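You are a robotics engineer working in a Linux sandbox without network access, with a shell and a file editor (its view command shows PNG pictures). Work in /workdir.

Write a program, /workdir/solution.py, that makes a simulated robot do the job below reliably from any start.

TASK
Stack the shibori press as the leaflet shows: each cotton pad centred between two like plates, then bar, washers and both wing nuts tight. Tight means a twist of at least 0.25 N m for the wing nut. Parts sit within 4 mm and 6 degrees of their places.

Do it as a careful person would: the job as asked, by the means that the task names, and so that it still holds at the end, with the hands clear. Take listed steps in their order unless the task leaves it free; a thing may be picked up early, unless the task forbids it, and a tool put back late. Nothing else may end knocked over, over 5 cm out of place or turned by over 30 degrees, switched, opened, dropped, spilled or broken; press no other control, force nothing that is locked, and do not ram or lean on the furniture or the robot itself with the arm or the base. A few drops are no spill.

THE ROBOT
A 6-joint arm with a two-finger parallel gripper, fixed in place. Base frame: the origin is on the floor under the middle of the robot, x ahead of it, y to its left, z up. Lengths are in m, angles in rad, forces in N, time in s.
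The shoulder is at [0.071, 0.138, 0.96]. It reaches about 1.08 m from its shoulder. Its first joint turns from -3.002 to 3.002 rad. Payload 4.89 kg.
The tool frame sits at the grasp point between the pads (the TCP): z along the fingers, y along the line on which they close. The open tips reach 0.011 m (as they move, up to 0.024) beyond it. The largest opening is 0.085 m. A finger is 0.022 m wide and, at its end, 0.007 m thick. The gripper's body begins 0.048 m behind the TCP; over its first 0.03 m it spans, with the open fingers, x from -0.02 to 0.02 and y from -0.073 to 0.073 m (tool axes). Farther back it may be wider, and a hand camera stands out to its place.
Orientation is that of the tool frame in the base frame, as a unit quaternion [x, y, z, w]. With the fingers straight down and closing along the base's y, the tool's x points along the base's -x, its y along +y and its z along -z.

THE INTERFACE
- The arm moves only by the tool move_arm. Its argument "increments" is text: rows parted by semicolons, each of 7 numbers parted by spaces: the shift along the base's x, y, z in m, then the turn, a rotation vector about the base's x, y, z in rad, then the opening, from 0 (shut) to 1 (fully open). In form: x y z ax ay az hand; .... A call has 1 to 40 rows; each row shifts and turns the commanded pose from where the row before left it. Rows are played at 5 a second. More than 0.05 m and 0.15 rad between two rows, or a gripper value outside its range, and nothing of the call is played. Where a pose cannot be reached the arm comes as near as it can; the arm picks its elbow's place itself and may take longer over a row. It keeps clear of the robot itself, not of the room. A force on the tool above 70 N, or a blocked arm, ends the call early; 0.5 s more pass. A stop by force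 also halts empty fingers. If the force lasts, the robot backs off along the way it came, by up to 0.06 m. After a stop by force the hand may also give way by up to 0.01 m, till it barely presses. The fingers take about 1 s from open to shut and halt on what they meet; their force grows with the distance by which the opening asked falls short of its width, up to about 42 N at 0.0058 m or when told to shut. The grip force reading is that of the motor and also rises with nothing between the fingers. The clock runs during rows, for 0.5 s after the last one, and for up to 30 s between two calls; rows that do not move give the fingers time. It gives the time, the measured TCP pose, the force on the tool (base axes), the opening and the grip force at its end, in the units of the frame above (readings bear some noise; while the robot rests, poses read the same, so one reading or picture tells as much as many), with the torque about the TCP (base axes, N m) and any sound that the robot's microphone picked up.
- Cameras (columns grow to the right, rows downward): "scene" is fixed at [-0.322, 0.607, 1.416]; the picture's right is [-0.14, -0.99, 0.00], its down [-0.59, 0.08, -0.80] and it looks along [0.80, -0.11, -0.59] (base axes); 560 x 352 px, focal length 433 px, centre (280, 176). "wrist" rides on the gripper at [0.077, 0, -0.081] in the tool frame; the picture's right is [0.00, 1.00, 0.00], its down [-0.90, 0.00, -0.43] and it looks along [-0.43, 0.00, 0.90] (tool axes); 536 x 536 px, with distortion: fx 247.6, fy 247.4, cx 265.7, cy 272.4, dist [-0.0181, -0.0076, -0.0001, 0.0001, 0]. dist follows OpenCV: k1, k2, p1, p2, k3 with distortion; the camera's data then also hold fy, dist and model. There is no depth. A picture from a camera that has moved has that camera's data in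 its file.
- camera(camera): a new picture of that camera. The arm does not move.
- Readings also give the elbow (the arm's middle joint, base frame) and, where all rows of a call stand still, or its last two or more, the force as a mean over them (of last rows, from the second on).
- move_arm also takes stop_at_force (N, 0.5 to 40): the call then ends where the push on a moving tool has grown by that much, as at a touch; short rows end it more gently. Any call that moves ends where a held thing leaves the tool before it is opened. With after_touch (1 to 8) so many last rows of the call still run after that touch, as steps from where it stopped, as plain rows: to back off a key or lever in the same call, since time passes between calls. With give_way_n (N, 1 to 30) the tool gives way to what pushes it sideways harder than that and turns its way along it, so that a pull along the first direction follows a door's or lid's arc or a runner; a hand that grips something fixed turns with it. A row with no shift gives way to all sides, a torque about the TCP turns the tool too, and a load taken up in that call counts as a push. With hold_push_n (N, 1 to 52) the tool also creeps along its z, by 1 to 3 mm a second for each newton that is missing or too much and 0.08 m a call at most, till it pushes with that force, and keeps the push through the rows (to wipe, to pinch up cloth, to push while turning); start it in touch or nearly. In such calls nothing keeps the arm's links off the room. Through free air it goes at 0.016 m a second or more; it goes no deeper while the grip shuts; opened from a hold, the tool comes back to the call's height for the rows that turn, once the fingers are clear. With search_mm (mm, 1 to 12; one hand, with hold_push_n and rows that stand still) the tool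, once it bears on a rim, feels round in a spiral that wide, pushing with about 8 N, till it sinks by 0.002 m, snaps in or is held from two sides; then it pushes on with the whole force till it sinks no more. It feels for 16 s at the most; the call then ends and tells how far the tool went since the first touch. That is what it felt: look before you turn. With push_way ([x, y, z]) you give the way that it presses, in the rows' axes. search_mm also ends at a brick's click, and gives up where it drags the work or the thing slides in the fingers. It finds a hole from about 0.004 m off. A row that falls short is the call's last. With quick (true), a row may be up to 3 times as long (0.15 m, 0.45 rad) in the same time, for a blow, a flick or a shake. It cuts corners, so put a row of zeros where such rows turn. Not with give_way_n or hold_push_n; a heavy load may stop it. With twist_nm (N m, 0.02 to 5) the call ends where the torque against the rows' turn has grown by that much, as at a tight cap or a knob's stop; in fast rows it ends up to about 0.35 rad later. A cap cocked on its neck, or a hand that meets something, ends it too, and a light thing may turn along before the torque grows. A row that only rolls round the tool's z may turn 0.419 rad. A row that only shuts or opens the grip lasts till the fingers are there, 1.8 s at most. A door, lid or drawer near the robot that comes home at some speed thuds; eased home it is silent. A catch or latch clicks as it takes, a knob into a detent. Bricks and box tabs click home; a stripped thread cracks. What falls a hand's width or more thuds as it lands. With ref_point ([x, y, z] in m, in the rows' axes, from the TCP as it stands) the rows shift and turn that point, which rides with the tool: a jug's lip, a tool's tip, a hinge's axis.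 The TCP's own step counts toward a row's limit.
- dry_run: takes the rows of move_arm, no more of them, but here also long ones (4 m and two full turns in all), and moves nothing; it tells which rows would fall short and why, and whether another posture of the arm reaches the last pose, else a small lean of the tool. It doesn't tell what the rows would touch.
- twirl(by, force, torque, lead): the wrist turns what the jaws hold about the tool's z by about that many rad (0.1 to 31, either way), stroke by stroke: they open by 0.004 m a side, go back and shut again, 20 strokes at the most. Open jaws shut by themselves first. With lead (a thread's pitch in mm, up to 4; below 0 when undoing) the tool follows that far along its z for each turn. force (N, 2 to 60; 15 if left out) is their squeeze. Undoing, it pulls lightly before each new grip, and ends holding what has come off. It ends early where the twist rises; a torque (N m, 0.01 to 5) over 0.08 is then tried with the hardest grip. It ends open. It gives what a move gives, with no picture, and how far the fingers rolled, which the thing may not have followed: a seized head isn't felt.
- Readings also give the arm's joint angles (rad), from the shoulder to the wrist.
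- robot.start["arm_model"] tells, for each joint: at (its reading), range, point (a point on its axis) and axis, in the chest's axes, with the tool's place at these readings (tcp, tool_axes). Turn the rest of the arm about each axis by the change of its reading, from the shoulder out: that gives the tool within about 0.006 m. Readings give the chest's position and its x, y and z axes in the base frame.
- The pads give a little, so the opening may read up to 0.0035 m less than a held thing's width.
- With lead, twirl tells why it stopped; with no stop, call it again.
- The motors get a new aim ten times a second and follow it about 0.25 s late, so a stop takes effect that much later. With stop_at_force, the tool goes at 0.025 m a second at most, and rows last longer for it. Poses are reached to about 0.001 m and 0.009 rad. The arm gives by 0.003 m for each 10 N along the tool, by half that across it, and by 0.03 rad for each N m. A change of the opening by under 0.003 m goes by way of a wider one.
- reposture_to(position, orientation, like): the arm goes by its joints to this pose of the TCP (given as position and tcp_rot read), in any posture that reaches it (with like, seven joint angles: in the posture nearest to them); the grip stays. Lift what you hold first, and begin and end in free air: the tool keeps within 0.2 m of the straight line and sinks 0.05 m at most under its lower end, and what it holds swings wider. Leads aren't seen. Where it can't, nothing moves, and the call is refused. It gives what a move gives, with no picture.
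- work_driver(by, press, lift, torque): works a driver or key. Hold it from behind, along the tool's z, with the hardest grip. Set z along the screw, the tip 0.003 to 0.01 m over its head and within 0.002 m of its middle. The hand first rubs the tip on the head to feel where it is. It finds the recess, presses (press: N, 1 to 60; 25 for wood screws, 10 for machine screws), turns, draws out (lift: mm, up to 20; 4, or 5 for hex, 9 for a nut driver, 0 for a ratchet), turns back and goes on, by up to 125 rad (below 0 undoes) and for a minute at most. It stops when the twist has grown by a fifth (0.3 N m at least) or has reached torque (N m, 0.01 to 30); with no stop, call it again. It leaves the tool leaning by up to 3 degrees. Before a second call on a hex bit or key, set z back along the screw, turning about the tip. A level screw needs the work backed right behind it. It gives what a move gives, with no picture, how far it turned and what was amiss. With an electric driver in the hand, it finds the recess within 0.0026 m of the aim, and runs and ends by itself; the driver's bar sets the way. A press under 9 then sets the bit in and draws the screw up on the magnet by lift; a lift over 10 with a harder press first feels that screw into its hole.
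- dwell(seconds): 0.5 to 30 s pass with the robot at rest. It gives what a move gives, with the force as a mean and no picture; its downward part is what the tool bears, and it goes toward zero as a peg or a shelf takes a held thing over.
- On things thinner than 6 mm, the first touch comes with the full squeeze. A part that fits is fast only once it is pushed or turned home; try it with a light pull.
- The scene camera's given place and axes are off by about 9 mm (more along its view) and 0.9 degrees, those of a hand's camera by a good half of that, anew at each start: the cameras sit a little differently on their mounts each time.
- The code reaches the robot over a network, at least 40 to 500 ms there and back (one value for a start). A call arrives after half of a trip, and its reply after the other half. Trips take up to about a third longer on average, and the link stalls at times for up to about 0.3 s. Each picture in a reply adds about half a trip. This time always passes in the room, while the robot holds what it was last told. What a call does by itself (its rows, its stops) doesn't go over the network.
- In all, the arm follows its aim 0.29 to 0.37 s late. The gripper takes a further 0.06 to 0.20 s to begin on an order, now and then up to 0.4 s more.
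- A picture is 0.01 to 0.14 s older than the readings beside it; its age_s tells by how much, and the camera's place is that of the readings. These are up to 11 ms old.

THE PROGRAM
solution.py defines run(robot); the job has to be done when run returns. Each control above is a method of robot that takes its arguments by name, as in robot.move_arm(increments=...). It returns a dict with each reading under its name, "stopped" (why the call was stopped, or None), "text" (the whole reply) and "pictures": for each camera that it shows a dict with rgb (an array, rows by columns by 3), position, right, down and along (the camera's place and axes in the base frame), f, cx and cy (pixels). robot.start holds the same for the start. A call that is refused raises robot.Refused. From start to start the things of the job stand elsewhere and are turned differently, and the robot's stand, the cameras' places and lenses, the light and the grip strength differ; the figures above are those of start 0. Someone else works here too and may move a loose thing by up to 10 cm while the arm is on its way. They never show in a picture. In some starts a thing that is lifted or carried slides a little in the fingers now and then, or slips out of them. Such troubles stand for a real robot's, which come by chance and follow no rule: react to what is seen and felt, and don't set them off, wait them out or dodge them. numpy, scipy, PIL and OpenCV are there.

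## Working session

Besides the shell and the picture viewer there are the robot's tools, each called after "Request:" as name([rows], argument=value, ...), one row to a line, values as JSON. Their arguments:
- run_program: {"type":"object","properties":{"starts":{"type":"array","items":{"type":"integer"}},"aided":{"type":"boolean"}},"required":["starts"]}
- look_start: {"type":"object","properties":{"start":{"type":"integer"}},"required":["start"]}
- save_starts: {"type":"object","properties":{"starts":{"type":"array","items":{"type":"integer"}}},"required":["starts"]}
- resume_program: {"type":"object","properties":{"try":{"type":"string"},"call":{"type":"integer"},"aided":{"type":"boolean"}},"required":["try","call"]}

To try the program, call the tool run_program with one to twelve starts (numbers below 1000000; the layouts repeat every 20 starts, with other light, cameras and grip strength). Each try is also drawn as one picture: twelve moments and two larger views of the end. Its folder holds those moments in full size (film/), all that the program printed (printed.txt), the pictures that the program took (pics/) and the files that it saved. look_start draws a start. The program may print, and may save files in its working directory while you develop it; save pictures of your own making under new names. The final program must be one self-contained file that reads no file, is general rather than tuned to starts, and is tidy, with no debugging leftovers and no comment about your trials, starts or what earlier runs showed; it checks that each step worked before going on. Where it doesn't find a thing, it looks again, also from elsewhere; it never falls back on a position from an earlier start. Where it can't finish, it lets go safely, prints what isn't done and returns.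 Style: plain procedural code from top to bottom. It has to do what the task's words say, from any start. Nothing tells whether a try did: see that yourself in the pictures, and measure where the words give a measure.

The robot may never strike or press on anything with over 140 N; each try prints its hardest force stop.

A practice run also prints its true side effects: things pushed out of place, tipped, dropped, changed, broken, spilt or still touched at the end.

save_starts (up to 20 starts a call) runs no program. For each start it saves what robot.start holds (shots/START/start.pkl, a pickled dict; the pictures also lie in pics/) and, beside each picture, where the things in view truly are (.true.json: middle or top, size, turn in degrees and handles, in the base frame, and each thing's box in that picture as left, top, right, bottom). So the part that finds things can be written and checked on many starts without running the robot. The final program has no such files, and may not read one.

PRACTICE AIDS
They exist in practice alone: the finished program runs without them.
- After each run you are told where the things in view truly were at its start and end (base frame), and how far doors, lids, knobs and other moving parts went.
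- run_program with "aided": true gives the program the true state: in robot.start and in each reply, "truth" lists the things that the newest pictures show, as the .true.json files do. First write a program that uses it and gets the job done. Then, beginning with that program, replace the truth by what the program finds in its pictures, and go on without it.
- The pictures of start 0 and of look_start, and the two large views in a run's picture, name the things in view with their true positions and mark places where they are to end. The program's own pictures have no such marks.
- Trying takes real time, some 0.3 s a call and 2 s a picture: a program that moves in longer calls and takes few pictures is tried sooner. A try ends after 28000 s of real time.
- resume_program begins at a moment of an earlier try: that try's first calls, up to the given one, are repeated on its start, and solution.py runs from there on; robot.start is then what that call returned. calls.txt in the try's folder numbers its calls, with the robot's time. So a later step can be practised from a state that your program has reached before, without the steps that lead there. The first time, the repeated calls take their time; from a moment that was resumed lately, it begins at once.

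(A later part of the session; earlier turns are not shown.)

```bash
cd /workdir; sed -n 420,1000p dev/main.py
```

```text
    narrow = facing.max(1) * m.top * view.f[0] / np.linalg.norm(eye - m.points, axis=1) < 3
    keep &= ~(narrow & (m.normals[:, :, 2].min(1) < -0.99))
    points = item.p + m.points[keep] @ item.R.T
    seen = in_sight(view, points, item, others)[1]
    return points[seen], m.tangents[keep][seen] @ item.R.T


def edge_offsets(view, points, tangents, reach):
    """Looks across each expected edge: its pixels per m of shift, the offset found, and a weight."""
    uv = pixels(view, points)
    slope = np.stack([pixels(view, points + 1e-4 * axis) - uv for axis in np.eye(3)], 1) / 1e-4
    along = unit(np.einsum('nk,nkj->nj', tangents, slope))
    across = along[:, ::-1] * [1, -1]
    steps = np.arange(-reach - 1, reach + 1.01, 0.25)
    strips = [sample(view, (uv + k * along)[:, None] + steps[:, None] * across[:, None]) for k in (-1, 0, 1)]
    mean = sum(strips) / 3
    rise = np.linalg.norm(mean[:, 4:] - mean[:, :-4], axis=2)
    sideways = np.linalg.norm(strips[2] - strips[0], axis=2)[:, 3:-3] / 2
    a, b, c = rise[:, :-2], rise[:, 1:-1], rise[:, 2:]
    offset = steps[3:-3] + 0.125 * (a - c) / np.minimum(a - 2 * b + c, -1e-6)
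    peak = (b >= a) & (b > c) & (b > 1.2 * sideways)
    offset = np.where(peak, offset, 0)
    strength = peak * b / (mean.mean((1, 2))[:, None] + 30)
    merit = strength ** 2.5 / (strength ** 2 + 0.04 ** 2) * np.exp(-0.5 * (offset / (0.6 * reach)) ** 2)
    best = np.arange(len(points)), merit.argmax(1)
    return np.einsum('nkj,nj->nk', slope, across), offset[best], strength[best] ** 2 / (strength[best] ** 2 + 0.06 ** 2)


def fit(items, views, slack, others=(), calibrate=False, reaches=(9, 7, 5, 3, 2, 2)):
    """Moves the items (and the camera on its mount) until their edges lie on those in the views."""
    n = 6 * len(items)
    prior = np.r_[np.tile(slack, len(items)), [0.01] * 3 + [0.02] * 3 if calibrate else [1e-7] * 6] ** -2.0
    moved = np.zeros(n + 6)
    for reach in reaches:
        found = []
        for i, item in enumerate(items):
            item.support = 0.0
            for view in views:
                points, tangents = visible_edges(view, item, others)
                if len(points) < 12:
                    continue
                eye, axes = camera_of(view)
                slope, offset, weight = edge_offsets(view, points, tangents, reach)
                rows = np.zeros((len(points), n + 6))
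                rows[:, 6 * i:6 * i + 6] = np.c_[slope, np.cross(points - item.p, slope)]
                rows[:, n:] = -np.c_[slope @ axes, np.cross(points - eye, slope) @ axes]
                found.append((rows, offset, weight, np.full(len(points), i)))
        if not found:
            return
        rows, offset, weight, whose = map(np.concatenate, zip(*found))
        step = np.zeros(n + 6)
        for scale in reach * np.array([0.6, 0.4, 0.25, 0.2]):
            trust = weight / (1 + ((offset - rows @ step) / scale) ** 2) ** 2
            step = np.linalg.solve(rows.T @ (trust[:, None] * rows) + np.diag(prior),
                                   rows.T @ (trust * offset) - prior * moved)
        moved += step
        room.mount = room.mount + step[n:]
        agreement = weight * np.exp(-0.5 * ((offset - rows @ step) / 0.7) ** 2)
        for i, item in enumerate(items):
            item.p = item.p + step[6 * i:6 * i + 3]
            item.R = turn(step[6 * i + 3:6 * i + 6]) @ item.R
            item.support = agreement[whose == i].sum() / max((whose == i).sum(), 1)


def confirmed(item, views, others=()):
    """Whether the fitted item shows enough of its edges, and its own colour."""
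    m = KINDS[item.kind]
    if item.support < m.enough or item.kind in ('base', 'rods'):
        return item.support >= m.enough
    rim = m.points[(m.owner >= 0) & (np.abs(m.points[:, 2] - m.top) < 1e-4)]
    face = item.p + (rim * [0.75, 0.75, 1]) @ item.R.T
    shares = []
    for view in views:
        uv, seen = in_sight(view, face, item, others)
        shares += list(likeness(item.kind, view, sample(view, uv[None])[0])[seen])
    return len(shares) > 0 and np.mean(shares) > 0.4


def edge_field(image):
    """The edges' doubled direction, which is the same from dark to light and back, and their energy."""
    gx, gy = [cv2.Sobel(image, cv2.CV_32F, *d, scale=1 / 8).reshape(*image.shape[:2], -1) for d in ((1, 0), (0, 1))]
    return np.dstack([(gx * gx - gy * gy).sum(2), (2 * gx * gy).sum(2)]), (gx * gx + gy * gy).sum(2)[..., None]


def stencil(kind, yaw, cell):
    """The part from above: its edge field, and its face against its surroundings."""
    m = KINDS[kind]
    n = int(np.linalg.norm(m.points[:, :2], axis=1).max() / cell) + 5
    fine = np.zeros((8 * n + 4, 8 * n + 4), np.float32)
    shapes = [(solid, 1) for solid in m.solids] + [(prism(ring(r, x), 0, 0), 0) for x, r in m.holes]
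    for corners, value in shapes:
        outline = np.round((corners @ turn(yaw * UP).T)[:, :2] / cell * 4 + 4 * n + 1.5).astype(np.int32)
        cv2.fillConvexPoly(fine, cv2.convexHull(outline), value)
    face = cv2.resize(fine, (2 * n + 1, 2 * n + 1), interpolation=cv2.INTER_AREA)
    field, energy = edge_field(cv2.GaussianBlur(face, (0, 0), 0.8))
    size = np.sqrt(energy) + 1e-6
    border = cv2.dilate(face, np.ones((7, 7))) - face
    contrast = 0 if kind in ('washer', 'base') else 0.4
    return np.dstack([field / size / size.sum(), 0.7 * face / face.sum() - contrast * border / border.sum()])


def search(kind, views, centre, half, count):
    """The likeliest poses of a part lying level with centre, from the views merged into one map."""
    m = KINDS[kind]
    cell = 0.0012 if m.small else 0.0025
    grid = bench_grid(centre + m.top * UP, half, cell)
    total, weights = np.zeros(grid.shape), np.full((*grid.shape[:2], 1), 1e-3)
    for view in views:
        uv, seen = in_sight(view, grid)
        rgb = sample(view, uv)
        field, energy = edge_field(np.log(np.maximum(rgb, 0) + 30))
        ray = camera_of(view)[0] - grid
        weight = cv2.erode(seen.astype(np.float32), np.ones((3, 3))) * (0.3 * ray[..., 2] / (ray * ray).sum(2)) ** 3
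        total += weight[..., None] * np.dstack([field / (energy + 0.02 ** 2), likeness(kind, view, rgb)])
        weights += weight[..., None]
    n = len(stencil(kind, 0, cell)) // 2
    merged = np.pad(total / weights, ((n, n), (n, n), (0, 0))).astype(np.float32)
    yaws = np.linspace(0, np.pi, {'washer': 1, 'nut': 18}.get(kind, 48), endpoint=False)
    scores = np.array([cv2.matchTemplate(merged, stencil(kind, yaw, cell).astype(np.float32), cv2.TM_CCORR)
                       for yaw in yaws])
    best, found = scores.max(0), []
    for _ in range(count):
        at = np.unravel_index(best.argmax(), best.shape)
        yaw = room.yaw + yaws[scores[:, at[0], at[1]].argmax()]
        found.append(thing(kind, grid[at] - m.top * UP, turn(yaw * UP)))
        best[np.linalg.norm(grid - grid[at], axis=2) < (0.015 if m.small else 0.035)] = -1
    return found


def detect(kind, views, count, levels, slack=LOOSE):
    """Up to count loose parts of that kind on the bench, the best seen first."""
    others = [room.press] + room.stack if room.press and kind != 'base' else room.stack
    guesses = [guess for level in levels
               for guess in search(kind, views, room.centre + level * UP, (0.55, 0.3), count + 1)]
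    for guess in guesses:
        fit([guess], views, slack, others, reaches=(6, 4, 3, 2, 2))
    found = []
    for guess in sorted(guesses, key=lambda item: -item.support):
        known = [item for item in found + room.stack if item.kind == kind]
        if all(np.linalg.norm(guess.p - item.p) > 0.012 for item in known) and confirmed(guess, views, others):
            found.append(guess)
    return found[:count]


# ---------------------------------------------------------------- finding things

def view_from(target, height, yaw, lean=0.0, ahead=0.04):
    """A picture of the target with the camera that high over the bench."""
    R = hand(yaw, lean)
    eye = np.array([target[0], target[1], room.level + height]) - (ahead + height * np.tan(lean)) * heading(yaw)
    travel(eye - R @ arm.eye, R)
    return look()


def frame_bench(points):
    """Lays the bench's middle and long direction through the plates; its left is room.yaw + pi."""
    along = np.linalg.svd(points[:, :2] - points[:, :2].mean(0))[2][0]
    room.yaw = bearing(points.mean(0)) - np.pi / 2
    room.yaw += wrap(np.arctan2(along[1], along[0]) - room.yaw, np.pi)
    axes = turn(room.yaw * UP)
    room.level = np.median(points[:, 2]) - REST_HEIGHT
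    room.centre = axes @ ((points @ axes).min(0) + (points @ axes).max(0)) / 2
    room.centre[2] = room.level


def plates_from_afar(view):
    """Rough places of the plates in the scene picture; their length tells how far away they are."""
    blobs = []
    for kind in PLATES:
        count, labels = cv2.connectedComponents((likeness(kind, view, view.image) > 0.5).astype(np.uint8))
        areas = np.bincount(labels.ravel())
        for label in sorted(range(1, count), key=lambda k: -areas[k])[:2]:
            uv = np.argwhere(labels == label)[:, ::-1]
            rays = np.c_[(uv - view.middle) / view.f, np.ones(len(uv))] @ view.axes.T
            rays /= -rays[:, 2:]
            width, length = sorted(cv2.minAreaRect(rays[:, :2].astype(np.float32))[1])
            if len(uv) > 120 and 1.8 * width < length < 4 * width:
                blobs.append((rays.mean(0), PLATE_LENGTH / length))
    drop = np.median([own for _, own in blobs]) if blobs else 0
    return np.array([view.eye + drop * ray for ray, own in blobs if abs(own - drop) < 0.2 * drop])


def find_bench():
    """Finds the plates in the scene picture, swinging the arm aside if it hides them."""
    for swing in (0.0, 0.4, -0.8, 1.2):
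        if swing:
            aside = turn(swing * UP)
            move((arm.pivot + aside @ (arm.p - arm.pivot), aside @ arm.R))
        points = plates_from_afar(look('scene'))
        if len(points) >= 3 and np.ptp(points, axis=0).max() > 0.25:
            frame_bench(points - KINDS['red'].top * UP)
            return
    raise RuntimeError('the plates are not in sight')


def calibrate():
    """Looks at the plates from many sides to learn how the camera sits on the hand; returns the views."""
    out = room.yaw + np.pi / 2
    for swing in (0.0, 0.5, -0.5):
        views = [view_from(room.centre, 0.42, out + swing)]
        room.grey = views[0].grey
        plates = [item for kind in PLATES for item in detect(kind, views, 2, [REST_HEIGHT], LEVEL)]
        if len(plates) >= 5:
            break
    else:
        raise RuntimeError('the plates are not in sight')
    frame_bench(np.array([item.p for item in plates]))
    out = room.yaw + np.pi / 2
    for along, swing, lean in ((-0.25, 0, 0), (-0.23, 0.6, 0), (-0.23, 1.4, 0), (-0.22, -1.4, 0.35), (0, 0, -0.3),
                               (0.25, 0, 0), (0.23, -1.4, 0), (0.22, 1.4, 0.35)):
        views.append(view_from(room.centre + along * heading(room.yaw), 0.3 - 0.05 * lean, out + swing, lean))
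        fit(plates, views, LEVEL, calibrate=True, reaches=(12, 9, 6, 4, 2))
    frame_bench(np.array([item.p for item in plates]))
    plates = [item for kind in PLATES for item in detect(kind, views, 2, [REST_HEIGHT], LEVEL)]
    if len(plates) < 4:
        raise RuntimeError('the hand camera could not be calibrated')
    fit(plates, views, LEVEL, calibrate=True, reaches=(3, 2, 2))
    return views


def sweep(round_number):
    """New pictures of the whole bench, from other places in each round."""
    out = room.yaw + np.pi / 2
    swing = (0.0, 0.9, -0.9)[round_number % 3]
    views = []
    for across, height, yaw, order in ((-0.05, 0.3, out + swing, 1), (0.08, 0.34, out - 0.5 - swing, -1)):
        for along in (-0.32, 0.0, 0.32)[::order]:
            target = room.centre + along * heading(room.yaw) + across * heading(out)
            views.append(view_from(target, height, yaw))
    return views


def find_press(views):
    """Finds the base in the views, or in new ones, and measures its rods from three sides."""
    for round_number in range(4):
        for press in detect('base', views, 1, [0.0], LEVEL):
            side = bearing(press.p) + wrap(yaw_of(press.R) + np.pi / 2 - bearing(press.p), np.pi)
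            close = [view_from(press.p, 0.285, side + swing, ahead=0.07) for swing in (-1.0, 0.0, 1.0)]
            fit([press], close, LEVEL, reaches=(5, 3, 2))
            rods = thing('rods', press.p, press.R)
            fit([rods], close, LEVEL, room.stack, reaches=(3, 2, 2))
            if confirmed(press, close) and confirmed(rods, close):
                yaw = yaw_of(room.press.R) if room.press else room.yaw
                press.p, press.R = rods.p, turn((yaw + wrap(yaw_of(rods.R) - yaw, np.pi)) * UP)
                for item in room.stack:
                    shift = press.R @ room.press.R.T
                    item.p, item.R = press.p + shift @ (item.p - room.press.p), shift @ item.R
                room.press = press
                room.level = room.centre[2] = press.p[2]
                return
        views = sweep(round_number)
    raise RuntimeError('the press base was not found')


def press_unmoved(view, others):
    """Whether the view shows the base where it was measured."""
    press = thing('base', room.press.p, room.press.R)
    fit([press], [view], FLAT, others, reaches=(5, 3, 2, 2))
    swing = wrap(yaw_of(press.R) - yaw_of(room.press.R))
    return press.support > 0.25 and apart(press.p, room.press.p) < 0.002 and abs(swing) < 0.025


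def take_stock(views):
    """Finds all parts that are still to be stacked. Those that lie somewhere new come first."""
    to_do = [kind for kind, _ in ORDER[len(room.stack):]]
    found = []
    for kind in dict.fromkeys(to_do):
        levels = [0.0, REST_HEIGHT] if room.loose or kind in PLATES + ('washer',) else [0.0]
        found += detect(kind, views, to_do.count(kind), levels)
    known = room.loose
    room.loose = sorted(found, key=lambda item: (any(apart(item.p, old.p) < 0.004 for old in known),
                                                 apart(item.p, room.press.p)))


# ---------------------------------------------------------------- picking up

def grip_pose(item, shift):
    """The grip on the item that is in reach, keeps clearest of other things and turns the wrist least."""
    m = KINDS[item.kind]
    tips = max(m.tips, room.level + 0.0007 - item.p[2])
    level = turn(yaw_of(item.R) * UP) if tilt_of(item.R) < (0.15 if m.small else 0.03) else item.R
    obstacles = np.vstack([other.p + KINDS[other.kind].points @ other.R.T
                           for other in [room.press] + room.stack + room.loose if other is not item])
    obstacles = obstacles[obstacles[:, 2] > item.p[2] + tips - 0.001]
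    options = []
    for yaw in [yaw + half for yaw in m.yaws for half in (0, np.pi)]:
        R = level @ hand(yaw)
        p = item.p + (tips + tip_reach(m.width)) * level[:, 2] + shift * R[:, 0]
        wrist = abs(wrist_turn(p, R))
        if wrist > 2.6:
            continue
        for spare in (0.014, 0.008):
            room_left = min(outside(planes, obstacles).min() for planes in hand_solids(m.width + spare, p, R))
            cost = wrist + 1000 * max(0.004 - room_left, 0) - 300 * spare + 100 * (not reachable(p, R))
            options.append((cost, p, R, m.width + spare))
    return min(options, key=lambda option: option[0])[1:]


def pick(item, shift):
    """Checks the item from just above, grips it and lifts it; False if it is not there or not held."""
    m = KINDS[item.kind]
    others = [room.press] + room.stack
    for attempt in range(3):
        p, R, arm.gap = grip_pose(item, shift)
        above = p - max(0.03, m.height + 0.015) * R[:, 2]
        if attempt == 0:
            travel(above, R)
        else:
            move((above, R), step=0.005, rest=2, stop_at_force=8)
        view = look()
        fit([item], [view], LOOSE, others)
        if not confirmed(item, [view], others):
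            return False
        p, R, _ = grip_pose(item, shift)
        if apart(p - 0.03 * R[:, 2], arm.p) < 0.006 and np.linalg.norm(rotvec(R @ arm.R.T)) < 0.15:
            break
    else:
        return False
    ready = p - (m.height - m.tips + 0.004) * R[:, 2]
    move((ready, R), step=0.005, stop_at_force=8)
    settle(ready, R, tolerance=0.0008)
    move((p, R), step=0.003, stop_at_force=6)
    if np.linalg.norm(arm.p - p) > 0.003:
        return False
    settle(p, R, tolerance=0.001)
    fingers(0)
    if not gripping(item.kind):
        return False
    # The fingers bring the part to their middle and square it up.
    inside = arm.R.T @ (item.p - arm.p) * [1, 0, 1]
    twist = yaw_of(DOWN @ arm.R.T @ item.R)
    if item.kind == 'washer':
        twist = 0.0
    else:
        twist += min((wrap(-yaw - twist, np.pi) for yaw in m.yaws), key=abs)
    arm.held = thing(item.kind, inside, DOWN @ turn(twist * UP))
    move((arm.p + 0.02 * UP, arm.R), step=0.005, rest=0)
    return gripping(item.kind)


# ---------------------------------------------------------------- stacking

def place_of(index):
    """Where that part of the order belongs."""
    kind, along = ORDER[index]
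    height = SLAB_HEIGHT + sum(KINDS[below].height for below, x in ORDER[:index] if x in (0, along))
    return thing(kind, room.press.p + room.press.R @ [along, 0, height], room.press.R)


def tool_for(goal, height):
    """The tool's pose that holds the part over its goal, with its underside at that height."""
    R = goal.R @ arm.held.R.T
    if goal.kind == 'nut':
        R = turn((np.pi / 2 - wrist_turn(goal.p, R)) * UP) @ R
    elif abs(wrist_turn(goal.p, R)) > np.pi / 2:
        R = turn(np.pi * UP) @ R
    return np.array([goal.p[0], goal.p[1], height]) - R @ arm.held.p, R


def underside():
    return (arm.p + arm.R @ arm.held.p)[2]


def measure_held(view):
    """Fits the held part to the view, as it may have slid in the fingers."""
    item = view.held
    fit([item], [view], GRIPPED, reaches=(12, 9, 6, 4, 3, 2, 2))
    if not confirmed(item, [view]):
        return False
    R = item.R
    if KINDS[item.kind].small and tilt_of(R) < 0.08:
        R = arm.R @ arm.held.R
    arm.held = thing(item.kind, arm.R.T @ (item.p - arm.p), arm.R.T @ R)
    return True


def enter_rods(goal, feel):
    """Brings the held part's holes down over the tips of the rods; False if it sits on them."""
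    tips = room.level + ROD_HEIGHT
    p, R = tool_for(goal, tips + 0.003)
    move((p, R), step=0.004, stop_at_force=5)
    settle(p, R, 0.0 if KINDS[goal.kind].small else ROD)
    lower(p[2] - 0.009, 0.001, 4)
    if underside() > tips - 0.003 and feel and gripping(goal.kind):
        play([], rest=5, hold_push_n=6, search_mm=3)
    return underside() < tips - 0.003


def place(index):
    """Carries the held part to the press and sets it down in its place; False if that failed."""
    kind = ORDER[index][0]
    tips = room.level + ROD_HEIGHT
    for attempt in range(4):
        goal = place_of(index)
        travel(*tool_for(goal, tips + 0.02))
        if not gripping(kind):
            return False
        view = look()
        if not measure_held(view):
            continue
        if not press_unmoved(view, room.stack):
            find_press([view])
            continue
        if kind == 'pad':
            p, R = tool_for(goal, goal.p[2] + 0.004)
            move((np.r_[p[:2], arm.p[2]], R))
            move((p, R), step=0.005, stop_at_force=6)
            settle(p, R, 0.03, 0.0007)
        elif not enter_rods(goal, feel=attempt > 0 or KINDS[kind].small):
            continue
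        seat = tips - THREAD_START if kind == 'nut' else goal.p[2]
        for _ in range(3):
            if gripping(kind) and underside() > seat + 0.001:
                lower(arm.p[2] - (underside() - seat) - 0.003, 0.003, 5)
        if not gripping(kind) or underside() < seat + 0.004:
            return gripping(kind)
    return False


def inspect(index):
    """Looks for that part on the press and returns it as it lies, or None."""
    goal = place_of(index)
    yaw = yaw_of(room.press.R)
    R = hand(bearing(goal.p) + wrap(yaw - bearing(goal.p), np.pi))
    arm.gap = FULL_GAP
    travel(np.r_[goal.p[:2], room.level + CARRY_HEIGHT] + 0.02 * R[:, 0] * -1, R)
    view = look()
    others = [room.press] + room.stack[:index]
    item = thing(goal.kind, goal.p, goal.R)
    for guess in [item] + search(goal.kind, [view], goal.p, (0.03, 0.03) if KINDS[goal.kind].small else (0.14, 0.14), 1):
        fit([guess], [view], LOOSE, others, reaches=(6, 4, 3, 2, 2))
        if confirmed(guess, [view], others) and guess.p[2] > goal.p[2] - 0.005:
            return guess
    return None


def in_place(item, index):
    goal = place_of(index)
    swing = 0 if KINDS[item.kind].small else wrap(yaw_of(item.R) - yaw_of(goal.R), np.pi)
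    return apart(item.p, goal.p) < 0.002 and abs(item.p[2] - goal.p[2]) < 0.0035 and abs(swing) < 0.045


# ---------------------------------------------------------------- the wing nuts

def twist():
    """The twist that the nut returns, as a mean of a few readings."""
    readings = []
    for _ in range(3):
        play([], rest=2)
        readings.append(arm.reading['moment'][2])
    return np.mean(readings)


def roll(angle, sink=0.0, **options):
    """Turns the hand about the upright, taking out the wobble of its wrist."""
    count = int(np.ceil(abs(angle) / 0.3))
    wobble = [(turn(angle * k / count * UP) @ arm.R @ arm.wobble) * [1, 1, 0] for k in range(count + 1)]
    return play([[*(a - b - sink / count * UP), 0, 0, angle / count] for a, b in zip(wobble, wobble[1:])], **options)


def regrip(axis, angle):
    """Lets go of the wings, turns back by the angle and takes hold of them again."""
    yaw, height = yaw_of(arm.R @ DOWN), arm.p[2]
    fingers(KINDS['nut'].width + 0.012)
    before, R = arm.p, arm.R
    roll(angle, rest=1)
    arm.wobble = arm.wobble - R.T @ ((arm.p - before) * [1, 1, 0]) / 2
    settle(np.r_[axis[:2], height], hand(yaw + angle), tolerance=0.0006)
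    fingers(0)
    return gripping('nut')


def run_down(index):
    """Screws the gripped nut down by half turns until it is snug."""
    axis = place_of(index).p
    for _ in range(24):
        if wrist_turn(arm.p, arm.R) < -0.3 and not regrip(axis, np.pi):
            return False
        roll(-np.pi, PITCH / 2, twist_nm=SNUG)
        if arm.reading['stopped'] and twist() > SNUG / 2:
            return True
    return False


def tighten(index):
    """Turns the gripped nut on in small steps until its twist is well over what is asked."""
    for _ in range(25):
        felt = twist()
        if felt > TIGHT:
            return True
        if wrist_turn(arm.p, arm.R) < -2.4 and not regrip(place_of(index).p, np.pi):
            return False
        roll(-np.clip(TIGHT + 0.03 - felt, 0.05, 0.25))
    return False


def grip_nut(nut, index):
    """Takes hold of a nut that sits on its rod."""
    m, axis = KINDS['nut'], place_of(index).p
    R = hand(bearing(axis) + 0.3 + wrap(yaw_of(nut.R) + np.pi / 2 - bearing(axis) - 0.3, np.pi))
    p = np.r_[axis[:2], nut.p[2] + m.tips + tip_reach(m.width)]
    arm.gap = m.width + 0.014
    if not travel(p + 0.018 * UP, R):
        return False
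    settle(p + 0.018 * UP, R, tolerance=0.0008)
    move((p, R), step=0.003, stop_at_force=6)
    settle(p, R, tolerance=0.0006)
    fingers(0)
    return gripping('nut')


def tighten_both():
    """Tightens the nuts in turn, then tries each once more."""
    last = len(ORDER) - 1
    for index in (last - 1, last, last - 1):
        for _ in range(3):
            nut = inspect(index)
            done = nut and grip_nut(nut, index) and tighten(index)
            let_go()
            if done:
                break
        else:
            raise RuntimeError('a wing nut could not be tightened')


# ---------------------------------------------------------------- the job

def put_back(source):
    """Sets a held part that would not go on down where it was taken from."""
    p, R = source
    travel(p + 0.01 * UP, R)
    lower(p[2] - 0.003, 0.002, 5)


def stack_part(index):
    """Gets one part into its place, finding it anew whenever it has moved or slipped."""
    kind = ORDER[index][0]
    # Low on the rods, a pad is held off its middle so that the camera stays clear of them.
    shift = 0.02 if index == 1 else 0.0
    rounds = 0
    for _ in range(10):
        item = next((item for item in room.loose if item.kind == kind), None)
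        if item and pick(item, shift):
            source = arm.p - 0.02 * UP, arm.R
            room.loose.remove(item)
            if place(index):
                if kind == 'nut':
                    arm.held = None
                    run_down(index)
            elif gripping(kind):
                put_back(source)
            let_go()
            item = inspect(index)
            if item and in_place(item, index):
                room.stack.append(item)
                return
            if item:
                room.loose.insert(0, item)
                continue
        let_go()
        arm.gap = FULL_GAP
        take_stock(sweep(rounds))
        rounds += 1
    raise RuntimeError('the %s could not be put in its place' % KINDS[kind].name)


def run(robot):
    vars(arm).update(robot=robot, gap=FULL_GAP, held=None, wobble=np.zeros(3))
    vars(room).update(mount=np.zeros(6), grey=None, press=None, level=None, stack=[], loose=[])
    note(robot.start)
    measure_arm(robot.start)
    arm.eye = arm.R.T @ (np.array(robot.start['pictures']['wrist']['position']) - arm.p)
    try:
        find_bench()
        views = calibrate()
        find_press(views)
        take_stock(views)
        for index in range(len(ORDER)):
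            stack_part(index)
        tighten_both()
        print('The press is stacked and both wing nuts are tight.')
```

```bash
cd /workdir; cat dev/tail.py; ls runs; ls dev
```

```text
# ---- development logging
import pickle as _pk, time as _tm
np.set_printoptions(suppress=True, linewidth=220, precision=1)
_views = []
def _t(it):
    if it is None: return 'None'
    return '%s(%.1f %.1f %.1f y%.1f t%.1f s%.2f)' % (it.kind, *(it.p * 1e3), np.degrees(yaw_of(it.R)), np.degrees(tilt_of(it.R)), it.support)
def _log(*a):
    print('%6.1f' % arm.reading['clock'], *a, flush=True)
def _hook(name, after):
    f = globals()[name]
    def g(*a, **k):
        r = f(*a, **k); after(r, *a, **k); return r
    globals()[name] = g
def _state():
    r = arm.reading
    return 'p%s F%s M%s gap%.1f %s' % (arm.p * 1e3, np.array(r['contact_force']), r['moment'], r['finger_gap'] * 1e3, (r['stopped'] or '')[:60])
def _held():
    h = arm.held
    return 'none' if not h else '%s rot%s' % (h.p * 1e3, np.degrees(rotvec(DOWN @ h.R)))
def _look(r, *a, **k):
    _views.append(r); _log('   pic', len(_views) - 1)
_hook('look', _look)
_hook('find_bench', lambda r: _log('bench', room.centre * 1e3, np.degrees(room.yaw)))
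_hook('calibrate', lambda r: _log('mount', room.mount * 1e3, 'bench', room.centre * 1e3))
_hook('find_press', lambda r, v: _log('PRESS', _t(room.press)))
_hook('take_stock', lambda r, v: _log('STOCK', *map(_t, room.loose)))
_hook('confirmed', lambda r, it, v, o=(): _log('   conf', _t(it), r) if len(v) == 1 and room.press else None)
_hook('pick', lambda r, it, s: _log('pick' if r else 'PICK FAILED', _t(it), _state(), _held()))
_hook('measure_held', lambda r, v: _log('  held' if r else '  HELD NOT SEEN', _held()))
_hook('press_unmoved', lambda r, v, o: None if r else _log('  PRESS MOVED'))
_hook('settle', lambda r, p, R, *a, **k: _log('   settle', (p - arm.p) * 1e3, np.degrees(rotvec(R @ arm.R.T)), _state()))
_hook('lower', lambda r, *a: _log('   lower', r, _state()))
_hook('enter_rods', lambda r, *a, **k: _log('  entered' if r else '  NOT ENTERED', _state()))
_hook('place', lambda r, i: _log('place' if r else 'PLACE FAILED', i, _state(), 'z-goal %.1f' % ((underside() - place_of(i).p[2]) * 1e3)))
_hook('inspect', lambda r, i: _log('inspect', i, _t(r), None if r is None else (room.press.R.T @ (r.p - place_of(i).p) * 1e3, in_place(r, i))))
_hook('twist', lambda r: _log('   twist %.3f wrist %.2f' % (r, wrist_turn(arm.p, arm.R))))
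_hook('roll', lambda r, a, *b, **k: _log('   roll %.2f' % a, _state()) if a < -1 else None)
for _n in ('run_down', 'tighten', 'grip_nut', 'put_back'):
    _hook(_n, lambda r, *a, _n=_n: _log(_n, r, _state()))
_hook('play', lambda r, *a, **k: _log('   STOP', arm.reading['stopped'][:100]) if not r and not k else None)
_run = run
def run(robot):
    try:
        _run(robot)
    finally:
        for v in _views: v.image = v.image.astype(np.float16)
        _pk.dump(dict(views=_views, room=vars(room), arm={k: v for k, v in vars(arm).items() if k != 'robot'}), open('log.pkl', 'wb'))
        print('end', arm.reading['clock'])
002_start1
003_start3
004_start3
005_start3
006_start3
007_start3
008_start3
009_start3
010_start3
011_start0
011_start1
011_start10
011_start12
011_start13
011_start14
011_start19
011_start2
011_start5
011_start7
012_start0
012_start1
012_start14
012_start3
013_start14
a.png
all.txt
b.png
build.sh
col.py
core.py
exp.py
lib0.py
m0.png
m1.png
main.py
mont.py
motion.py
mounts.pkl
sc.py
t1.py
t2.py
t3.py
t4.py
t5.py
t6.py
t7.py
tail.py
util.py
vis0.py
```

```bash
cd /workdir; sed -n 1000,1010p dev/main.py; grep -v "conf \|pic " runs/012_start14/printed.txt | cut -c1-230 | awk 'NR<=40'; echo ...; grep -n "place 11" runs/012_start14/printed.txt
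```

```text
        print('The press is stacked and both wing nuts are tight.')
    except (RuntimeError, robot.Refused) as trouble:
        left = [KINDS[kind].name for kind, _ in ORDER[len(room.stack):]]
        print('Not done: %s. Still to do: %s.' % (trouble, ', '.join(left + ['tightening the wing nuts'])))
    if room.level is not None:
        let_go()
        move((arm.p + 0.08 * UP, arm.R))
   0.0 bench [454.  322.6 766.1] -45.840738564940914
  45.2 mount [ 1.3  4.1 -5.8 -6.6  3.9 -2.5] bench [443.1 323.1 748.4]
  76.7 PRESS base(521.2 361.9 748.4 y-133.2 t0.0 s0.67)
  76.7 STOCK bar(365.0 266.1 748.9 y-22.3 t0.4 s0.84) yellow(672.7 241.6 757.5 y-45.0 t0.0 s0.89) green(598.6 167.6 757.6 y-45.1 t0.2 s0.81) yellow(361.9 552.8 757.3 y-45.0 t0.2 s0.90) red(287.7 478.6 757.3 y-45.0 t0.3 s0.84) red(
 122.2    settle [-0.1 -0.4  0.5] [0.1 0.3 0.1] p[287.8 479.2 789.9] F[-0.3 -0.4 -0.5] M[-0.02, 0.0, 0.0] gap63.2 
 125.5    settle [-0.3 -0.4 -0.5] [ 0.1  0.3 -0.5] p[288.  479.2 779.9] F[ 0.2 -0.6 -0.4] M[-0.02, 0.04, -0.02] gap63.2 
 129.6 pick red(287.7 478.8 757.3 y-45.0 t0.1 s0.92) p[288.7 478.7 799.8] F[0.4 0.4 0.3] M[0.0, 0.01, 0.0] gap48.7  [ 0.3  0.  22.7] rot[  -0.    -0.  -147.2]
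 136.0   held [ 0.6  0.2 22.6] rot[   0.6    1.4 -147.1]
 142.7    settle [-0.1 -0.1 -0. ] [-0.1 -0.2  0.2] p[521.9 362.5 924. ] F[-0.3  0.7  0.4] M[-0.03, -0.02, 0.03] gap48.7 
 145.6    lower False p[522.4 362.6 914.5] F[-0.1 -0.6 -0.6] M[0.0, -0.02, 0.0] gap48.7 
 145.6   entered p[522.4 362.6 914.5] F[-0.1 -0.6 -0.6] M[0.0, -0.02, 0.0] gap48.7 
 155.9    lower True p[522.4 363.  793.5] F[ 0.7 -0.2  0.2] M[0.03, -0.04, -0.02] gap48.7 stopped in row 2: the force on the tool changed by as much a
 155.9 place 0 p[522.4 363.  793.5] F[ 0.7 -0.2  0.2] M[0.03, -0.04, -0.02] gap48.7 stopped in row 2: the force on the tool changed by as much a z-goal 0.5
 165.1 inspect 0 red(521.1 361.8 771.1 y-133.8 t0.5 s0.94) (array([0.2, 0.1, 0.7]), np.True_)
 180.9    settle [-0.2  0.4  0.3] [ 0.3 -0.   0.1] p[778.1 137.3 785.5] F[ 1.  -0.4  0.4] M[0.0, 0.0, -0.02] gap70.3 
 184.6    settle [ 0.  -0.6 -0.1] [-0.4  0.3  0.1] p[777.9 138.3 769.9] F[-0.2 -0.8 -1.3] M[0.01, -0.03, 0.0] gap70.3 
 188.6 pick pad(792.1 151.9 748.0 y45.0 t0.4 s0.87) p[778.  137.4 789.5] F[-0.4  0.  -0.5] M[-0.05, -0.02, 0.02] gap56.1  [-19.3  -0.   22.2] rot[ 0.  0. -0.]
 194.7   held [-20.    0.3  21.8] rot[-0.3 -0.8  0.2]
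 207.4    settle [-0.4  0.4  0.1] [-0.1  0.  -0.1] p[508.4 347.  804.4] F[ 0.4  0.  -0.5] M[-0.03, -0.04, 0.0] gap56.1 
 209.1    lower True p[508.7 347.5 801.1] F[-0.8  0.1  1.1] M[0.11, -0.07, 0.03] gap56.1 stopped in row 3: the force on the tool changed by as much a
 209.1 place 1 p[508.7 347.5 801.1] F[-0.8  0.1  1.1] M[0.11, -0.07, 0.03] gap56.1 stopped in row 3: the force on the tool changed by as much a z-goal 0.7
 217.3 inspect 1 pad(521.0 360.9 777.7 y-133.5 t1.2 s0.78) (array([ 0.9,  0.5, -0.7]), np.True_)
 232.8    settle [0.2 0.5 0.4] [0.  0.3 0. ] p[524.   93.2 790.3] F[-0.2  0.   0.1] M[-0.03, 0.02, 0.0] gap62.0 
 234.7    settle [ 0.1 -0.5 -0.4] [ 0.1 -0.1  0. ] p[524.1  94.2 780.1] F[-0.5 -0.6 -0.4] M[0.0, -0.01, -0.02] gap62.0 
 238.7 pick red(524.2 93.7 757.6 y-45.0 t0.3 s0.87) p[523.7  93.4 798.8] F[-0.3 -0.6 -0.1] M[0.02, 0.01, 0.01] gap48.7  [-0.3 -0.  22.7] rot[  0.    0.  -32.8]
 245.3   held [-0.7  0.5 23. ] rot[ -0.   -0.4 -32.9]
 255.8    settle [ 0.9 -0.2  0.8] [-0.1 -0.2  0.1] p[520.8 361.5 923.6] F[-0.7 -0.4 -0.4] M[0.03, 0.0, 0.0] gap48.7 
 258.5    lower False p[521.7 360.3 916.8] F[-0.3 -0.3 -0.7] M[-0.02, 0.0, 0.03] gap48.7 
 258.5   entered p[521.7 360.3 916.8] F[-0.3 -0.3 -0.7] M[-0.02, 0.0, 0.03] gap48.7 
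 266.6    lower True p[522.9 360.8 815.6] F[-0.4 -0.2  1.3] M[0.03, -0.02, -0.02] gap48.7 stopped in row 35: the force on the tool changed by as much 
 266.6 place 2 p[522.9 360.8 815.6] F[-0.4 -0.2  1.3] M[0.03, -0.02, -0.02] gap48.7 stopped in row 35: the force on the tool changed by as much  z-goal 0.2
 275.5 inspect 2 red(521.8 361.0 793.8 y-133.1 t1.0 s0.83) (array([0.3, 1.1, 1.4]), np.True_)
 290.4    settle [0.2 0.1 0.5] [ 0.1  0.2 -0.1] p[673.  242.1 788.3] F[0.2 0.4 0.2] M[-0.03, 0.03, -0.01] gap70.3 
 292.3    settle [-0.   0.1 -0.5] [ 0.1 -0.3  0.2] p[673.2 242.1 778.3] F[ 1.3 -0.1 -0.8] M[0.01, 0.01, -0.01] gap70.3 
 296.4 pick yellow(673.2 242.2 757.0 y-45.1 t0.1 s0.91) p[673.2 242.1 798.4] F[-0.2 -0.1 -0.6] M[-0.05, 0.04, 0.04] gap56.2  [-0.2  0.  21.8] rot[0. 0. 0.]
 302.8   held [-0.1  0.4 21.6] rot[0.3 0.1 0.2]
 313.4    settle [-0.5 -0.4 -0.1] [ 0.3  0.1 -0. ] p[521.8 362.  923.2] F[ 0.4 -0.3 -0.4] M[0.0, -0.01, -0.01] gap56.2 
 316.3    lower False p[521.3 362.1 914. ] F[-0.3  0.6 -1. ] M[0.02, -0.04, -0.01] gap56.2 
 316.3   entered p[521.3 362.1 914. ] F[-0.3  0.6 -1. ] M[0.02, -0.04, -0.01] gap56.2 
 323.9    lower True p[521.2 361.3 821.9] F[0.  0.4 1.2] M[0.03, 0.01, 0.03] gap56.2 stopped in row 32: the force on the tool changed by as much 
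...
223: 810.9 place 11 p[475.6 312.4 897.4] F[ 0.  -0.6  2.5] M[-0.02, -0.03, -0.02] gap22.4 stopped in row 2: the force on the tool changed by as much a z-goal 1.1
```

```bash
cd /workdir; awk '$1>780' runs/012_start14/printed.txt | grep -v "pic " | cut -c1-200 | head -120
```

```text
 783.9    conf washer(107.2 503.5 758.3 y-45.9 t0.3 s0.59) True
 788.0    settle [ 0.3 -0.  -0.3] [-0.1  0.2  0.1] p[106.9 503.5 789.3] F[ 0.1  0.  -0.1] M[0.03, -0.03, 0.01] gap37.6 
 789.7    settle [ 0.2 -0.   0.5] [ 0.5 -0.3  0.1] p[107.  503.5 781. ] F[ 0.7 -0.1  0.7] M[0.0, -0.03, -0.01] gap37.6 
 793.8 pick washer(107.2 503.5 758.3 y-45.9 t0.3 s0.59) p[106.4 504.1 801.1] F[-0.2 -0.1 -0.3] M[-0.03, 0.03, -0.02] gap22.4  [-0.2 -0.  22.8] rot[0. 0. 0.]
 800.0    conf washer(472.8 310.2 919.0 y46.9 t5.7 s0.57) True
 800.0   held [ 1.2  0.  22.1] rot[-0.4 -6.  -0. ]
 802.7    settle [-0.  -0.3 -0.3] [ 0.1  0.1 -0.1] p[475.8 313.6 923.6] F[0.6 0.6 0.4] M[-0.01, 0.03, 0.01] gap22.4 
 805.7    lower False p[475.6 312.3 914.3] F[0.3 0.  0.1] M[-0.01, 0.0, 0.02] gap22.4 
 805.7   entered p[475.6 312.3 914.3] F[0.3 0.  0.1] M[-0.01, 0.0, 0.02] gap22.4 
 808.0    lower True p[475.8 312.5 898.7] F[ 0.6 -0.2  0.8] M[-0.03, -0.01, -0.02] gap22.4 stopped in row 7: the force on the tool changed by as much a
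 809.4    lower True p[475.5 312.6 897.5] F[ 0.2 -0.3  1.5] M[-0.02, -0.03, -0.02] gap22.4 stopped in row 2: the force on the tool changed by as much a
 810.9    lower True p[475.6 312.4 897.4] F[ 0.  -0.6  2.5] M[-0.02, -0.03, -0.02] gap22.4 stopped in row 2: the force on the tool changed by as much a
 810.9 place 11 p[475.6 312.4 897.4] F[ 0.  -0.6  2.5] M[-0.02, -0.03, -0.02] gap22.4 stopped in row 2: the force on the tool changed by as much a z-goal 1.1
 818.7    conf washer(474.2 311.5 873.3 y-133.8 t0.6 s0.92) True
 818.7 inspect 11 washer(474.2 311.5 873.3 y-133.8 t0.6 s0.92) (array([-1.1,  0.3, -1.2]), True)
 830.9    conf nut(274.2 668.1 746.3 y48.6 t1.1 s0.70) True
 833.8    settle [-0.3 -0.3  0.1] [ 0.2 -0.2 -0.2] p[274.5 668.4 792.7] F[-0.5  0.   0.3] M[0.01, -0.01, 0.03] gap52.8 
 839.9    settle [ 0.5 -0.5 -0.1] [ 0.2 -0.2 -0.1] p[273.7 668.6 779.4] F[-0.2 -0.5  1.1] M[-0.05, 0.02, -0.02] gap52.8 
 844.0 pick nut(274.2 668.1 746.3 y48.6 t1.1 s0.70) p[275.3 668.5 798.1] F[-0.2 -0.4 -0.2] M[0.0, 0.01, 0.01] gap38.5  [ 0.3  0.  33.4] rot[  0.   0. -90.]
 849.6    conf nut(569.1 413.4 920.2 y26.1 t1.1 s0.65) True
 849.6   held [ 0.6  0.4 31.6] rot[ -0.   0. -90.]
 852.3    settle [ 0.1  0.4 -0.6] [0.  0.3 0. ] p[569.1 413.4 933.6] F[ 0.7 -0.7 -0.5] M[0.05, 0.0, 0.0] gap38.5 
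 854.8    lower True p[568.5 414.1 928.4] F[ 0.7  1.1 -0.1] M[0.02, -0.05, 0.0] gap38.5 stopped in row 8: the force on the tool changed by as much a
 861.8   entered p[569.  414.5 915.4] F[-0.9 -1.2  0.9] M[0.04, -0.06, 0.02] gap38.5 stopped in row 5: it sank and bears again, or is held from t
 861.8 place 12 p[569.  414.5 915.4] F[-0.9 -1.2  0.9] M[0.04, -0.06, 0.02] gap38.5 stopped in row 5: it sank and bears again, or is held from t z-goal 6.4
 864.9    roll -3.14 p[570.8 411.8 914.8] F[ 6.4 -7.5  2. ] M[-0.2, 0.06, 0.08] gap38.5 
 873.3    settle [ 0.5 -0.   0.2] [0.2 0.3 0.3] p[568.6 413.  914.6] F[0.4 0.3 0.5] M[-0.04, 0.01, 0.0] gap51.3 
 878.3    roll -3.14 p[569.7 413.  914.6] F[ 5.5 -8.2  2.5] M[-0.17, 0.09, 0.04] gap38.2 
 889.4    settle [-0.3  0.4 -0.1] [-0.1 -0.2  0.1] p[569.4 412.6 914.7] F[ 0.3  0.1 -0.1] M[0.03, 0.02, -0.01] gap51.2 
 894.6    roll -3.14 p[569.7 413.5 914.5] F[ 7.5 -6.3  1.9] M[-0.21, 0.08, 0.0] gap38.4 
 901.7    settle [-0.5  0.2  0.4] [ 0.1 -0.1  0.2] p[569.6 412.8 914.1] F[ 0.1 -0.5 -0.3] M[0.02, 0.01, 0.03] gap51.2 
 907.0    roll -3.14 p[569.4 413.2 913.6] F[ 9.7 -5.6 -0.9] M[-0.17, -0.18, 0.02] gap38.6 
 913.7    settle [-0.3  0.5 -0.2] [-0.1  0.3  0.1] p[569.4 412.5 913.8] F[ 0.2 -0.1 -0.1] M[0.03, -0.01, 0.02] gap51.2 
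 919.0    roll -3.14 p[569.3 413.8 913.5] F[11.1 -5.1 -1.1] M[-0.26, 0.05, 0.07] gap38.1 
 924.4    settle [-0.1 -0.1  0.3] [-0.1  0.1 -0.6] p[569.2 413.1 913.2] F[ 0.  -0.1  0.1] M[-0.01, 0.0, 0.05] gap51.4 
 929.5    roll -3.14 p[569.3 413.5 912.7] F[ 8.4 -6.2  1.6] M[-0.18, -0.13, 0.02] gap38.4 
 941.8    settle [-0.5  0.1 -0.1] [ 0.1  0.1 -0.2] p[569.6 412.9 912.8] F[ 0.8  0.4 -0.2] M[0.02, -0.04, 0.02] gap51.1 
 946.8    roll -3.14 p[569.  413.7 912.2] F[9.4 0.3 1.8] M[-0.03, -0.01, -0.01] gap38.3 
 953.6    settle [ 0.1 -0.1  0.1] [-0.1 -0.1  0.2] p[569.  413.1 912.1] F[ 0.  -0.2 -0.7] M[-0.02, -0.03, 0.0] gap51.1 
 958.8    roll -3.14 p[569.1 413.4 911.6] F[10.   2.9  0.4] M[-0.02, -0.02, 0.02] gap38.3 
 965.8    settle [ 0.4 -0.  -0.3] [-0.1 -0.2  0.4] p[568.7 413.  911.9] F[-0.4 -0.1 -0.7] M[-0.01, 0.02, -0.01] gap51.4 
 970.9    roll -3.14 p[568.8 413.3 911.3] F[11.   2.5  0.1] M[-0.04, -0.19, 0.04] gap38.7 
 984.5    settle [-0.6  0.5  0.2] [ 0.   0.  -0.2] p[569.7 412.5 911.1] F[-0.1 -0.4 -0.5] M[0.0, 0.02, -0.03] gap51.5 
 989.9    roll -3.14 p[569.1 413.4 910.8] F[ 9.5  7.9 -0.7] M[0.21, -0.17, 0.04] gap38.3 
 997.2    settle [0.2 0.3 0.5] [ 0.  -0.2 -0. ] p[568.9 412.7 910.3] F[0.1 0.5 0.2] M[-0.01, -0.01, 0.0] gap51.4 
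1002.5    roll -3.14 p[569.1 413.1 909.8] F[7.7 7.2 0.1] M[0.08, -0.19, 0.04] gap38.5 
1008.2    settle [0.  0.3 0.5] [ 0.1  0.1 -0.4] p[569.1 412.7 909.3] F[ 0.4 -0.2 -0.2] M[0.02, 0.02, 0.0] gap51.4 
1013.4    roll -3.14 p[569.  413.  908.9] F[7.1 8.  0.8] M[0.07, -0.11, 0.07] gap38.5 
1019.7    settle [0.1 0.2 0.5] [0.1 0.1 0.4] p[569.  412.8 908.4] F[-1.5 -0.1 -0.4] M[0.02, -0.02, -0.01] gap51.0 
1024.8    roll -3.14 p[568.9 412.7 907.9] F[6.6 6.9 0.3] M[0.23, -0.17, 0.04] gap38.2 
1034.4    settle [-0.4  0.4 -0.1] [-0.1  0.1  0. ] p[569.5 412.6 908. ] F[-0.5 -0.4 -0.8] M[0.01, 0.0, 0.0] gap51.1 
1039.4    roll -3.14 p[568.9 413.3 906.8] F[ 3.4 10.4 -0.3] M[0.05, 0.07, 0.02] gap38.4 
1053.0    settle [-0.4  0.3 -0.4] [ 0.2 -0.1 -0.4] p[569.5 412.7 907.2] F[-0.3  1.1  0.2] M[-0.02, 0.02, -0.01] gap51.3 
1058.2    roll -3.14 p[569.1 413.2 906.2] F[3.8 9.8 1.2] M[0.18, 0.06, 0.06] gap38.3 
1066.5    settle [ 0.3 -0.2 -0.2] [-0.1  0.1  0.3] p[568.8 413.2 906.4] F[-0.1 -0.4  0.2] M[-0.01, -0.01, -0.02] gap50.5 
1072.2    roll -3.14 p[569.2 412.3 905.9] F[ 5.2  9.1 -0.1] M[0.2, -0.16, 0.11] gap38.2 
1080.3    settle [0.4 0.3 0.4] [ 0.2 -0.1  0.1] p[568.7 412.7 905.5] F[ 0.4  0.1 -0.5] M[0.01, 0.05, 0.0] gap51.2 
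1083.8    roll -3.14 p[569.2 413.  906.1] F[0.  0.1 0.1] M[0.03, -0.01, -0.16] gap38.6 stopped in row 3: the torque grew by the amount asked; the c
1087.7    twist -0.077 wrist 1.30
1089.3    roll -3.14 p[569.2 413.  906. ] F[-0.4  0.8 -0.2] M[-0.01, 0.02, -0.12] gap38.6 stopped in row 3: the torque grew by the amount asked; the c
1093.3    twist -0.020 wrist 0.75
1094.6    roll -3.14 p[569.2 413.  905.9] F[ 0.   0.2 -0.6] M[0.03, -0.03, -0.13] gap38.6 stopped in row 3: the torque grew by the amount asked; the c
1098.6    twist -0.073 wrist 0.50
1099.9    roll -3.14 p[569.2 413.  905.8] F[-0.4  0.5  0.5] M[0.02, 0.0, -0.12] gap38.6 stopped in row 3: the torque grew by the amount asked; the c
1103.8    twist -0.057 wrist 0.20
1105.2    roll -3.14 p[569.2 413.  905.8] F[-0.2  0.4 -0.9] M[0.03, 0.0, -0.13] gap38.6 stopped in row 3: the torque grew by the amount asked; the c
1109.1    twist -0.077 wrist -0.14
1110.4    roll -3.14 p[569.2 413.1 905.7] F[-0.1 -0.2 -0.2] M[0.03, -0.02, -0.11] gap38.6 stopped in row 3: the torque grew by the amount asked; the c
1114.5    twist -0.060 wrist -0.31
1127.8    settle [-0.3 -0.5 -0.9] [ 0.1  0.  -0.1] p[569.4 413.5 906.6] F[0.2 0.1 0.6] M[0.0, 0.03, 0.0] gap51.3 
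1130.9    roll -3.14 p[569.2 413.  906.7] F[-0.5 -0.6  0.1] M[0.06, -0.06, -0.14] gap38.3 stopped in row 3: the torque grew by the amount asked; the c
1134.9    twist -0.090 wrist 2.66
1136.3    roll -3.14 p[569.2 412.9 905.8] F[-0.6  1.  -0.1] M[0.07, 0.03, -0.12] gap38.7 stopped in row 3: the torque grew by the amount asked; the c
1140.3    twist -0.063 wrist 2.34
1140.3 run_down False p[569.2 412.9 905.8] F[-0.8  0.3 -0.3] M[-0.01, 0.02, -0.06] gap38.7 
1150.2    conf nut(568.6 412.9 872.8 y-135.7 t1.9 s0.41) True
1150.2 inspect 12 nut(568.6 412.9 872.8 y-135.7 t1.9 s0.41) (array([ 0.4, -0.3, -4.6]), np.False_)
1157.2    conf nut(570.2 410.5 867.7 y-137.3 t2.9 s0.32) False
1157.2 PICK FAILED nut(570.2 410.5 867.7 y-137.3 t2.9 s0.32) p[567.9 413.2 941.3] F[-0.7  0.3 -0.3] M[-0.02, -0.03, -0.03] gap52.9  none
1182.4 STOCK nut(209.4 605.7 748.8 y-45.6 t1.2 s0.64)
1200.9    conf nut(210.1 606.7 746.7 y-46.0 t1.3 s0.69) True
1203.6    settle [-0.1  0.2 -0.5] [ 0.2  0.2 -0.3] p[210.2 606.5 793.7] F[-0.5  0.5 -0.1] M[0.02, -0.01, 0.02] gap53.2 
1208.4    settle [-0.5 -0.2  0.3] [ 0.2 -0.2  0.1] p[210.6 606.9 779.4] F[-0.4  1.  -0.5] M[0.0, -0.03, -0.01] gap53.2 
1212.5 pick nut(210.1 606.7 746.7 y-46.0 t1.3 s0.69) p[211.6 607.2 800.1] F[ 0.2 -0.1 -0.7] M[0.0, 0.04, 0.02] gap38.4  [ 0.2  0.  32.9] rot[  0.   0. -90.]
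1218.4    conf nut(568.1 414.2 920.2 y27.6 t0.7 s0.63) True
1218.4   held [-0.1  0.5 31.6] rot[ -0.  -0. -90.]
1224.9    settle [-0.1  0.1  0.3] [-0.1  0.1 -0.1] p[569.7 413.1 932.7] F[-0.1  0.1 -0.5] M[0.0, 0.05, 0.02] gap38.4 
1227.7    lower False p[569.2 412.6 923.9] F[-0.3  2.9  0.2] M[0.09, -0.02, 0.0] gap38.4 
1227.7   entered p[569.2 412.6 923.9] F[-0.3  2.9  0.2] M[0.09, -0.02, 0.0] gap38.4 
1229.3    lower True p[569.1 413.4 919.3] F[0.3 0.9 0.3] M[0.02, -0.01, -0.01] gap38.4 stopped in row 4: the force on the tool changed by as much a
1230.7    lower True p[569.1 413.4 919.3] F[-0.6 -0.2 -0.2] M[-0.03, 0.0, -0.03] gap38.4 stopped in row 3: the force on the tool changed by as much a
1232.1    lower True p[569.1 413.4 919.3] F[1.1 0.4 0.9] M[0.01, 0.02, -0.02] gap38.4 stopped in row 3: the force on the tool changed by as much a
1232.1 place 12 p[569.1 413.4 919.3] F[1.1 0.4 0.9] M[0.01, 0.02, -0.02] gap38.4 stopped in row 3: the force on the tool changed by as much a z-goal 10.3
1234.7    roll -3.14 p[569.7 412.8 918.9] F[0.  0.3 0.5] M[0.02, -0.01, 0.05] gap27.3 stopped in row 9: the torque grew by the amount asked; the c
1238.6    twist -0.003 wrist -0.51
1252.0    settle [-0.6  0.4 -0.1] [-0.1  0.  -0.1] p[569.7 412.6 919.4] F[-0.2 -0.4 -0.5] M[0.02, 0.0, -0.06] gap50.6 
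1254.3 run_down False p[569.7 412.7 919.6] F[0.  0.3 0.6] M[0.0, 0.0, -0.01] gap14.8 
1265.2    conf nut(567.8 411.9 879.3 y-130.2 t2.8 s0.33) False
1265.2    conf nut(570.0 412.7 885.6 y-25.5 t2.2 s0.62) True
1265.2 inspect 12 nut(570.0 412.7 885.6 y-25.5 t2.2 s0.62) (array([-0.4,  0.8,  8.2]), np.False_)
1268.3    conf nut(569.6 413.3 886.2 y-25.1 t1.4 s0.63) True
1271.0    settle [ 0.2 -0.2 -0.4] [ 0.2  0.3 -0.1] p[569.4 413.5 933.1] F[-0.4  0.3 -0.5] M[0.01, -0.03, 0.0] gap53.5 
1273.1    settle [ 0.3 -0.5  0. ] [-0.2  0.1 -0.1] p[569.3 413.8 919.2] F[-1.1  0.1  0.3] M[-0.04, 0.01, -0.02] gap53.5 
1277.1 pick nut(569.6 413.3 886.2 y-25.1 t1.4 s0.63) p[568.9 414.1 939. ] F[ 0.4  0.4 -0.1] M[0.0, 0.0, 0.0] gap38.6  [ 0.3 -0.  33.3] rot[  0.   0. -90.]
1281.6    conf nut(568.7 414.5 918.9 y24.6 t6.1 s0.61) True
1281.6   held [-0.4 -0.7 32.4] rot[ -6.1  -3.7 -92.7]
1292.2    settle [-0.2 -1.2  0.3] [-0.  -0.3  0.3] p[572.3 414.3 933.4] F[ 0.2 -0.8 -0.4] M[0.02, 0.01, 0.0] gap38.6 
1294.9    lower False p[571.8 413.6 923.7] F[ 0.1  0.3 -0.9] M[-0.01, 0.0, -0.02] gap38.6 
1294.9   entered p[571.8 413.6 923.7] F[ 0.1  0.3 -0.9] M[-0.01, 0.0, -0.02] gap38.6 
1296.6    lower True p[571.1 413.6 919.4] F[ 0.6 -0.2  0.4] M[-0.04, -0.02, 0.0] gap38.6 stopped in row 4: the force on the tool changed by as much a
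1298.0    lower True p[571.3 413.6 919.4] F[ 0.8 -0.6  0.3] M[0.0, -0.01, 0.04] gap38.6 stopped in row 2: the force on the tool changed by as much a
1299.2    lower True p[571.4 413.5 919.4] F[1.2 0.1 0.5] M[-0.01, -0.02, -0.02] gap38.6 stopped in row 2: the force on the tool changed by as much a
1299.2 place 12 p[571.4 413.5 919.4] F[1.2 0.1 0.5] M[-0.01, -0.02, -0.02] gap38.6 stopped in row 2: the force on the tool changed by as much a z-goal 9.7
1302.3    roll -3.14 p[572.2 411.7 919.6] F[ 1.3 -0.2  1.4] M[-0.02, -0.1, 0.03] gap38.6 stopped in row 8: the torque grew by the amount asked; the c
1306.2    twist -0.003 wrist -0.46
1311.5    settle [-1.7  1.5  0.7] [ 5.7 -1.7 -0. ] p[570.8 411.5 918.7] F[0.4 0.4 0.5] M[-0.01, 0.0, -0.03] gap51.2 
1314.6    roll -3.14 p[571.3 413.5 919.7] F[2.5 0.9 0.6] M[0.0, -0.08, 0.02] gap37.6 stopped in row 2: the torque grew by the amount asked; the c
1318.5    twist 0.017 wrist 2.62
1320.0    roll -3.14 p[571.5 414.9 921.1] F[5.5 8.  1.3] M[0.26, -0.13, -0.02] gap11.6 stopped in row 4: the held thing left the tool; the commande
1324.0    twist -0.017 wrist 2.06
```

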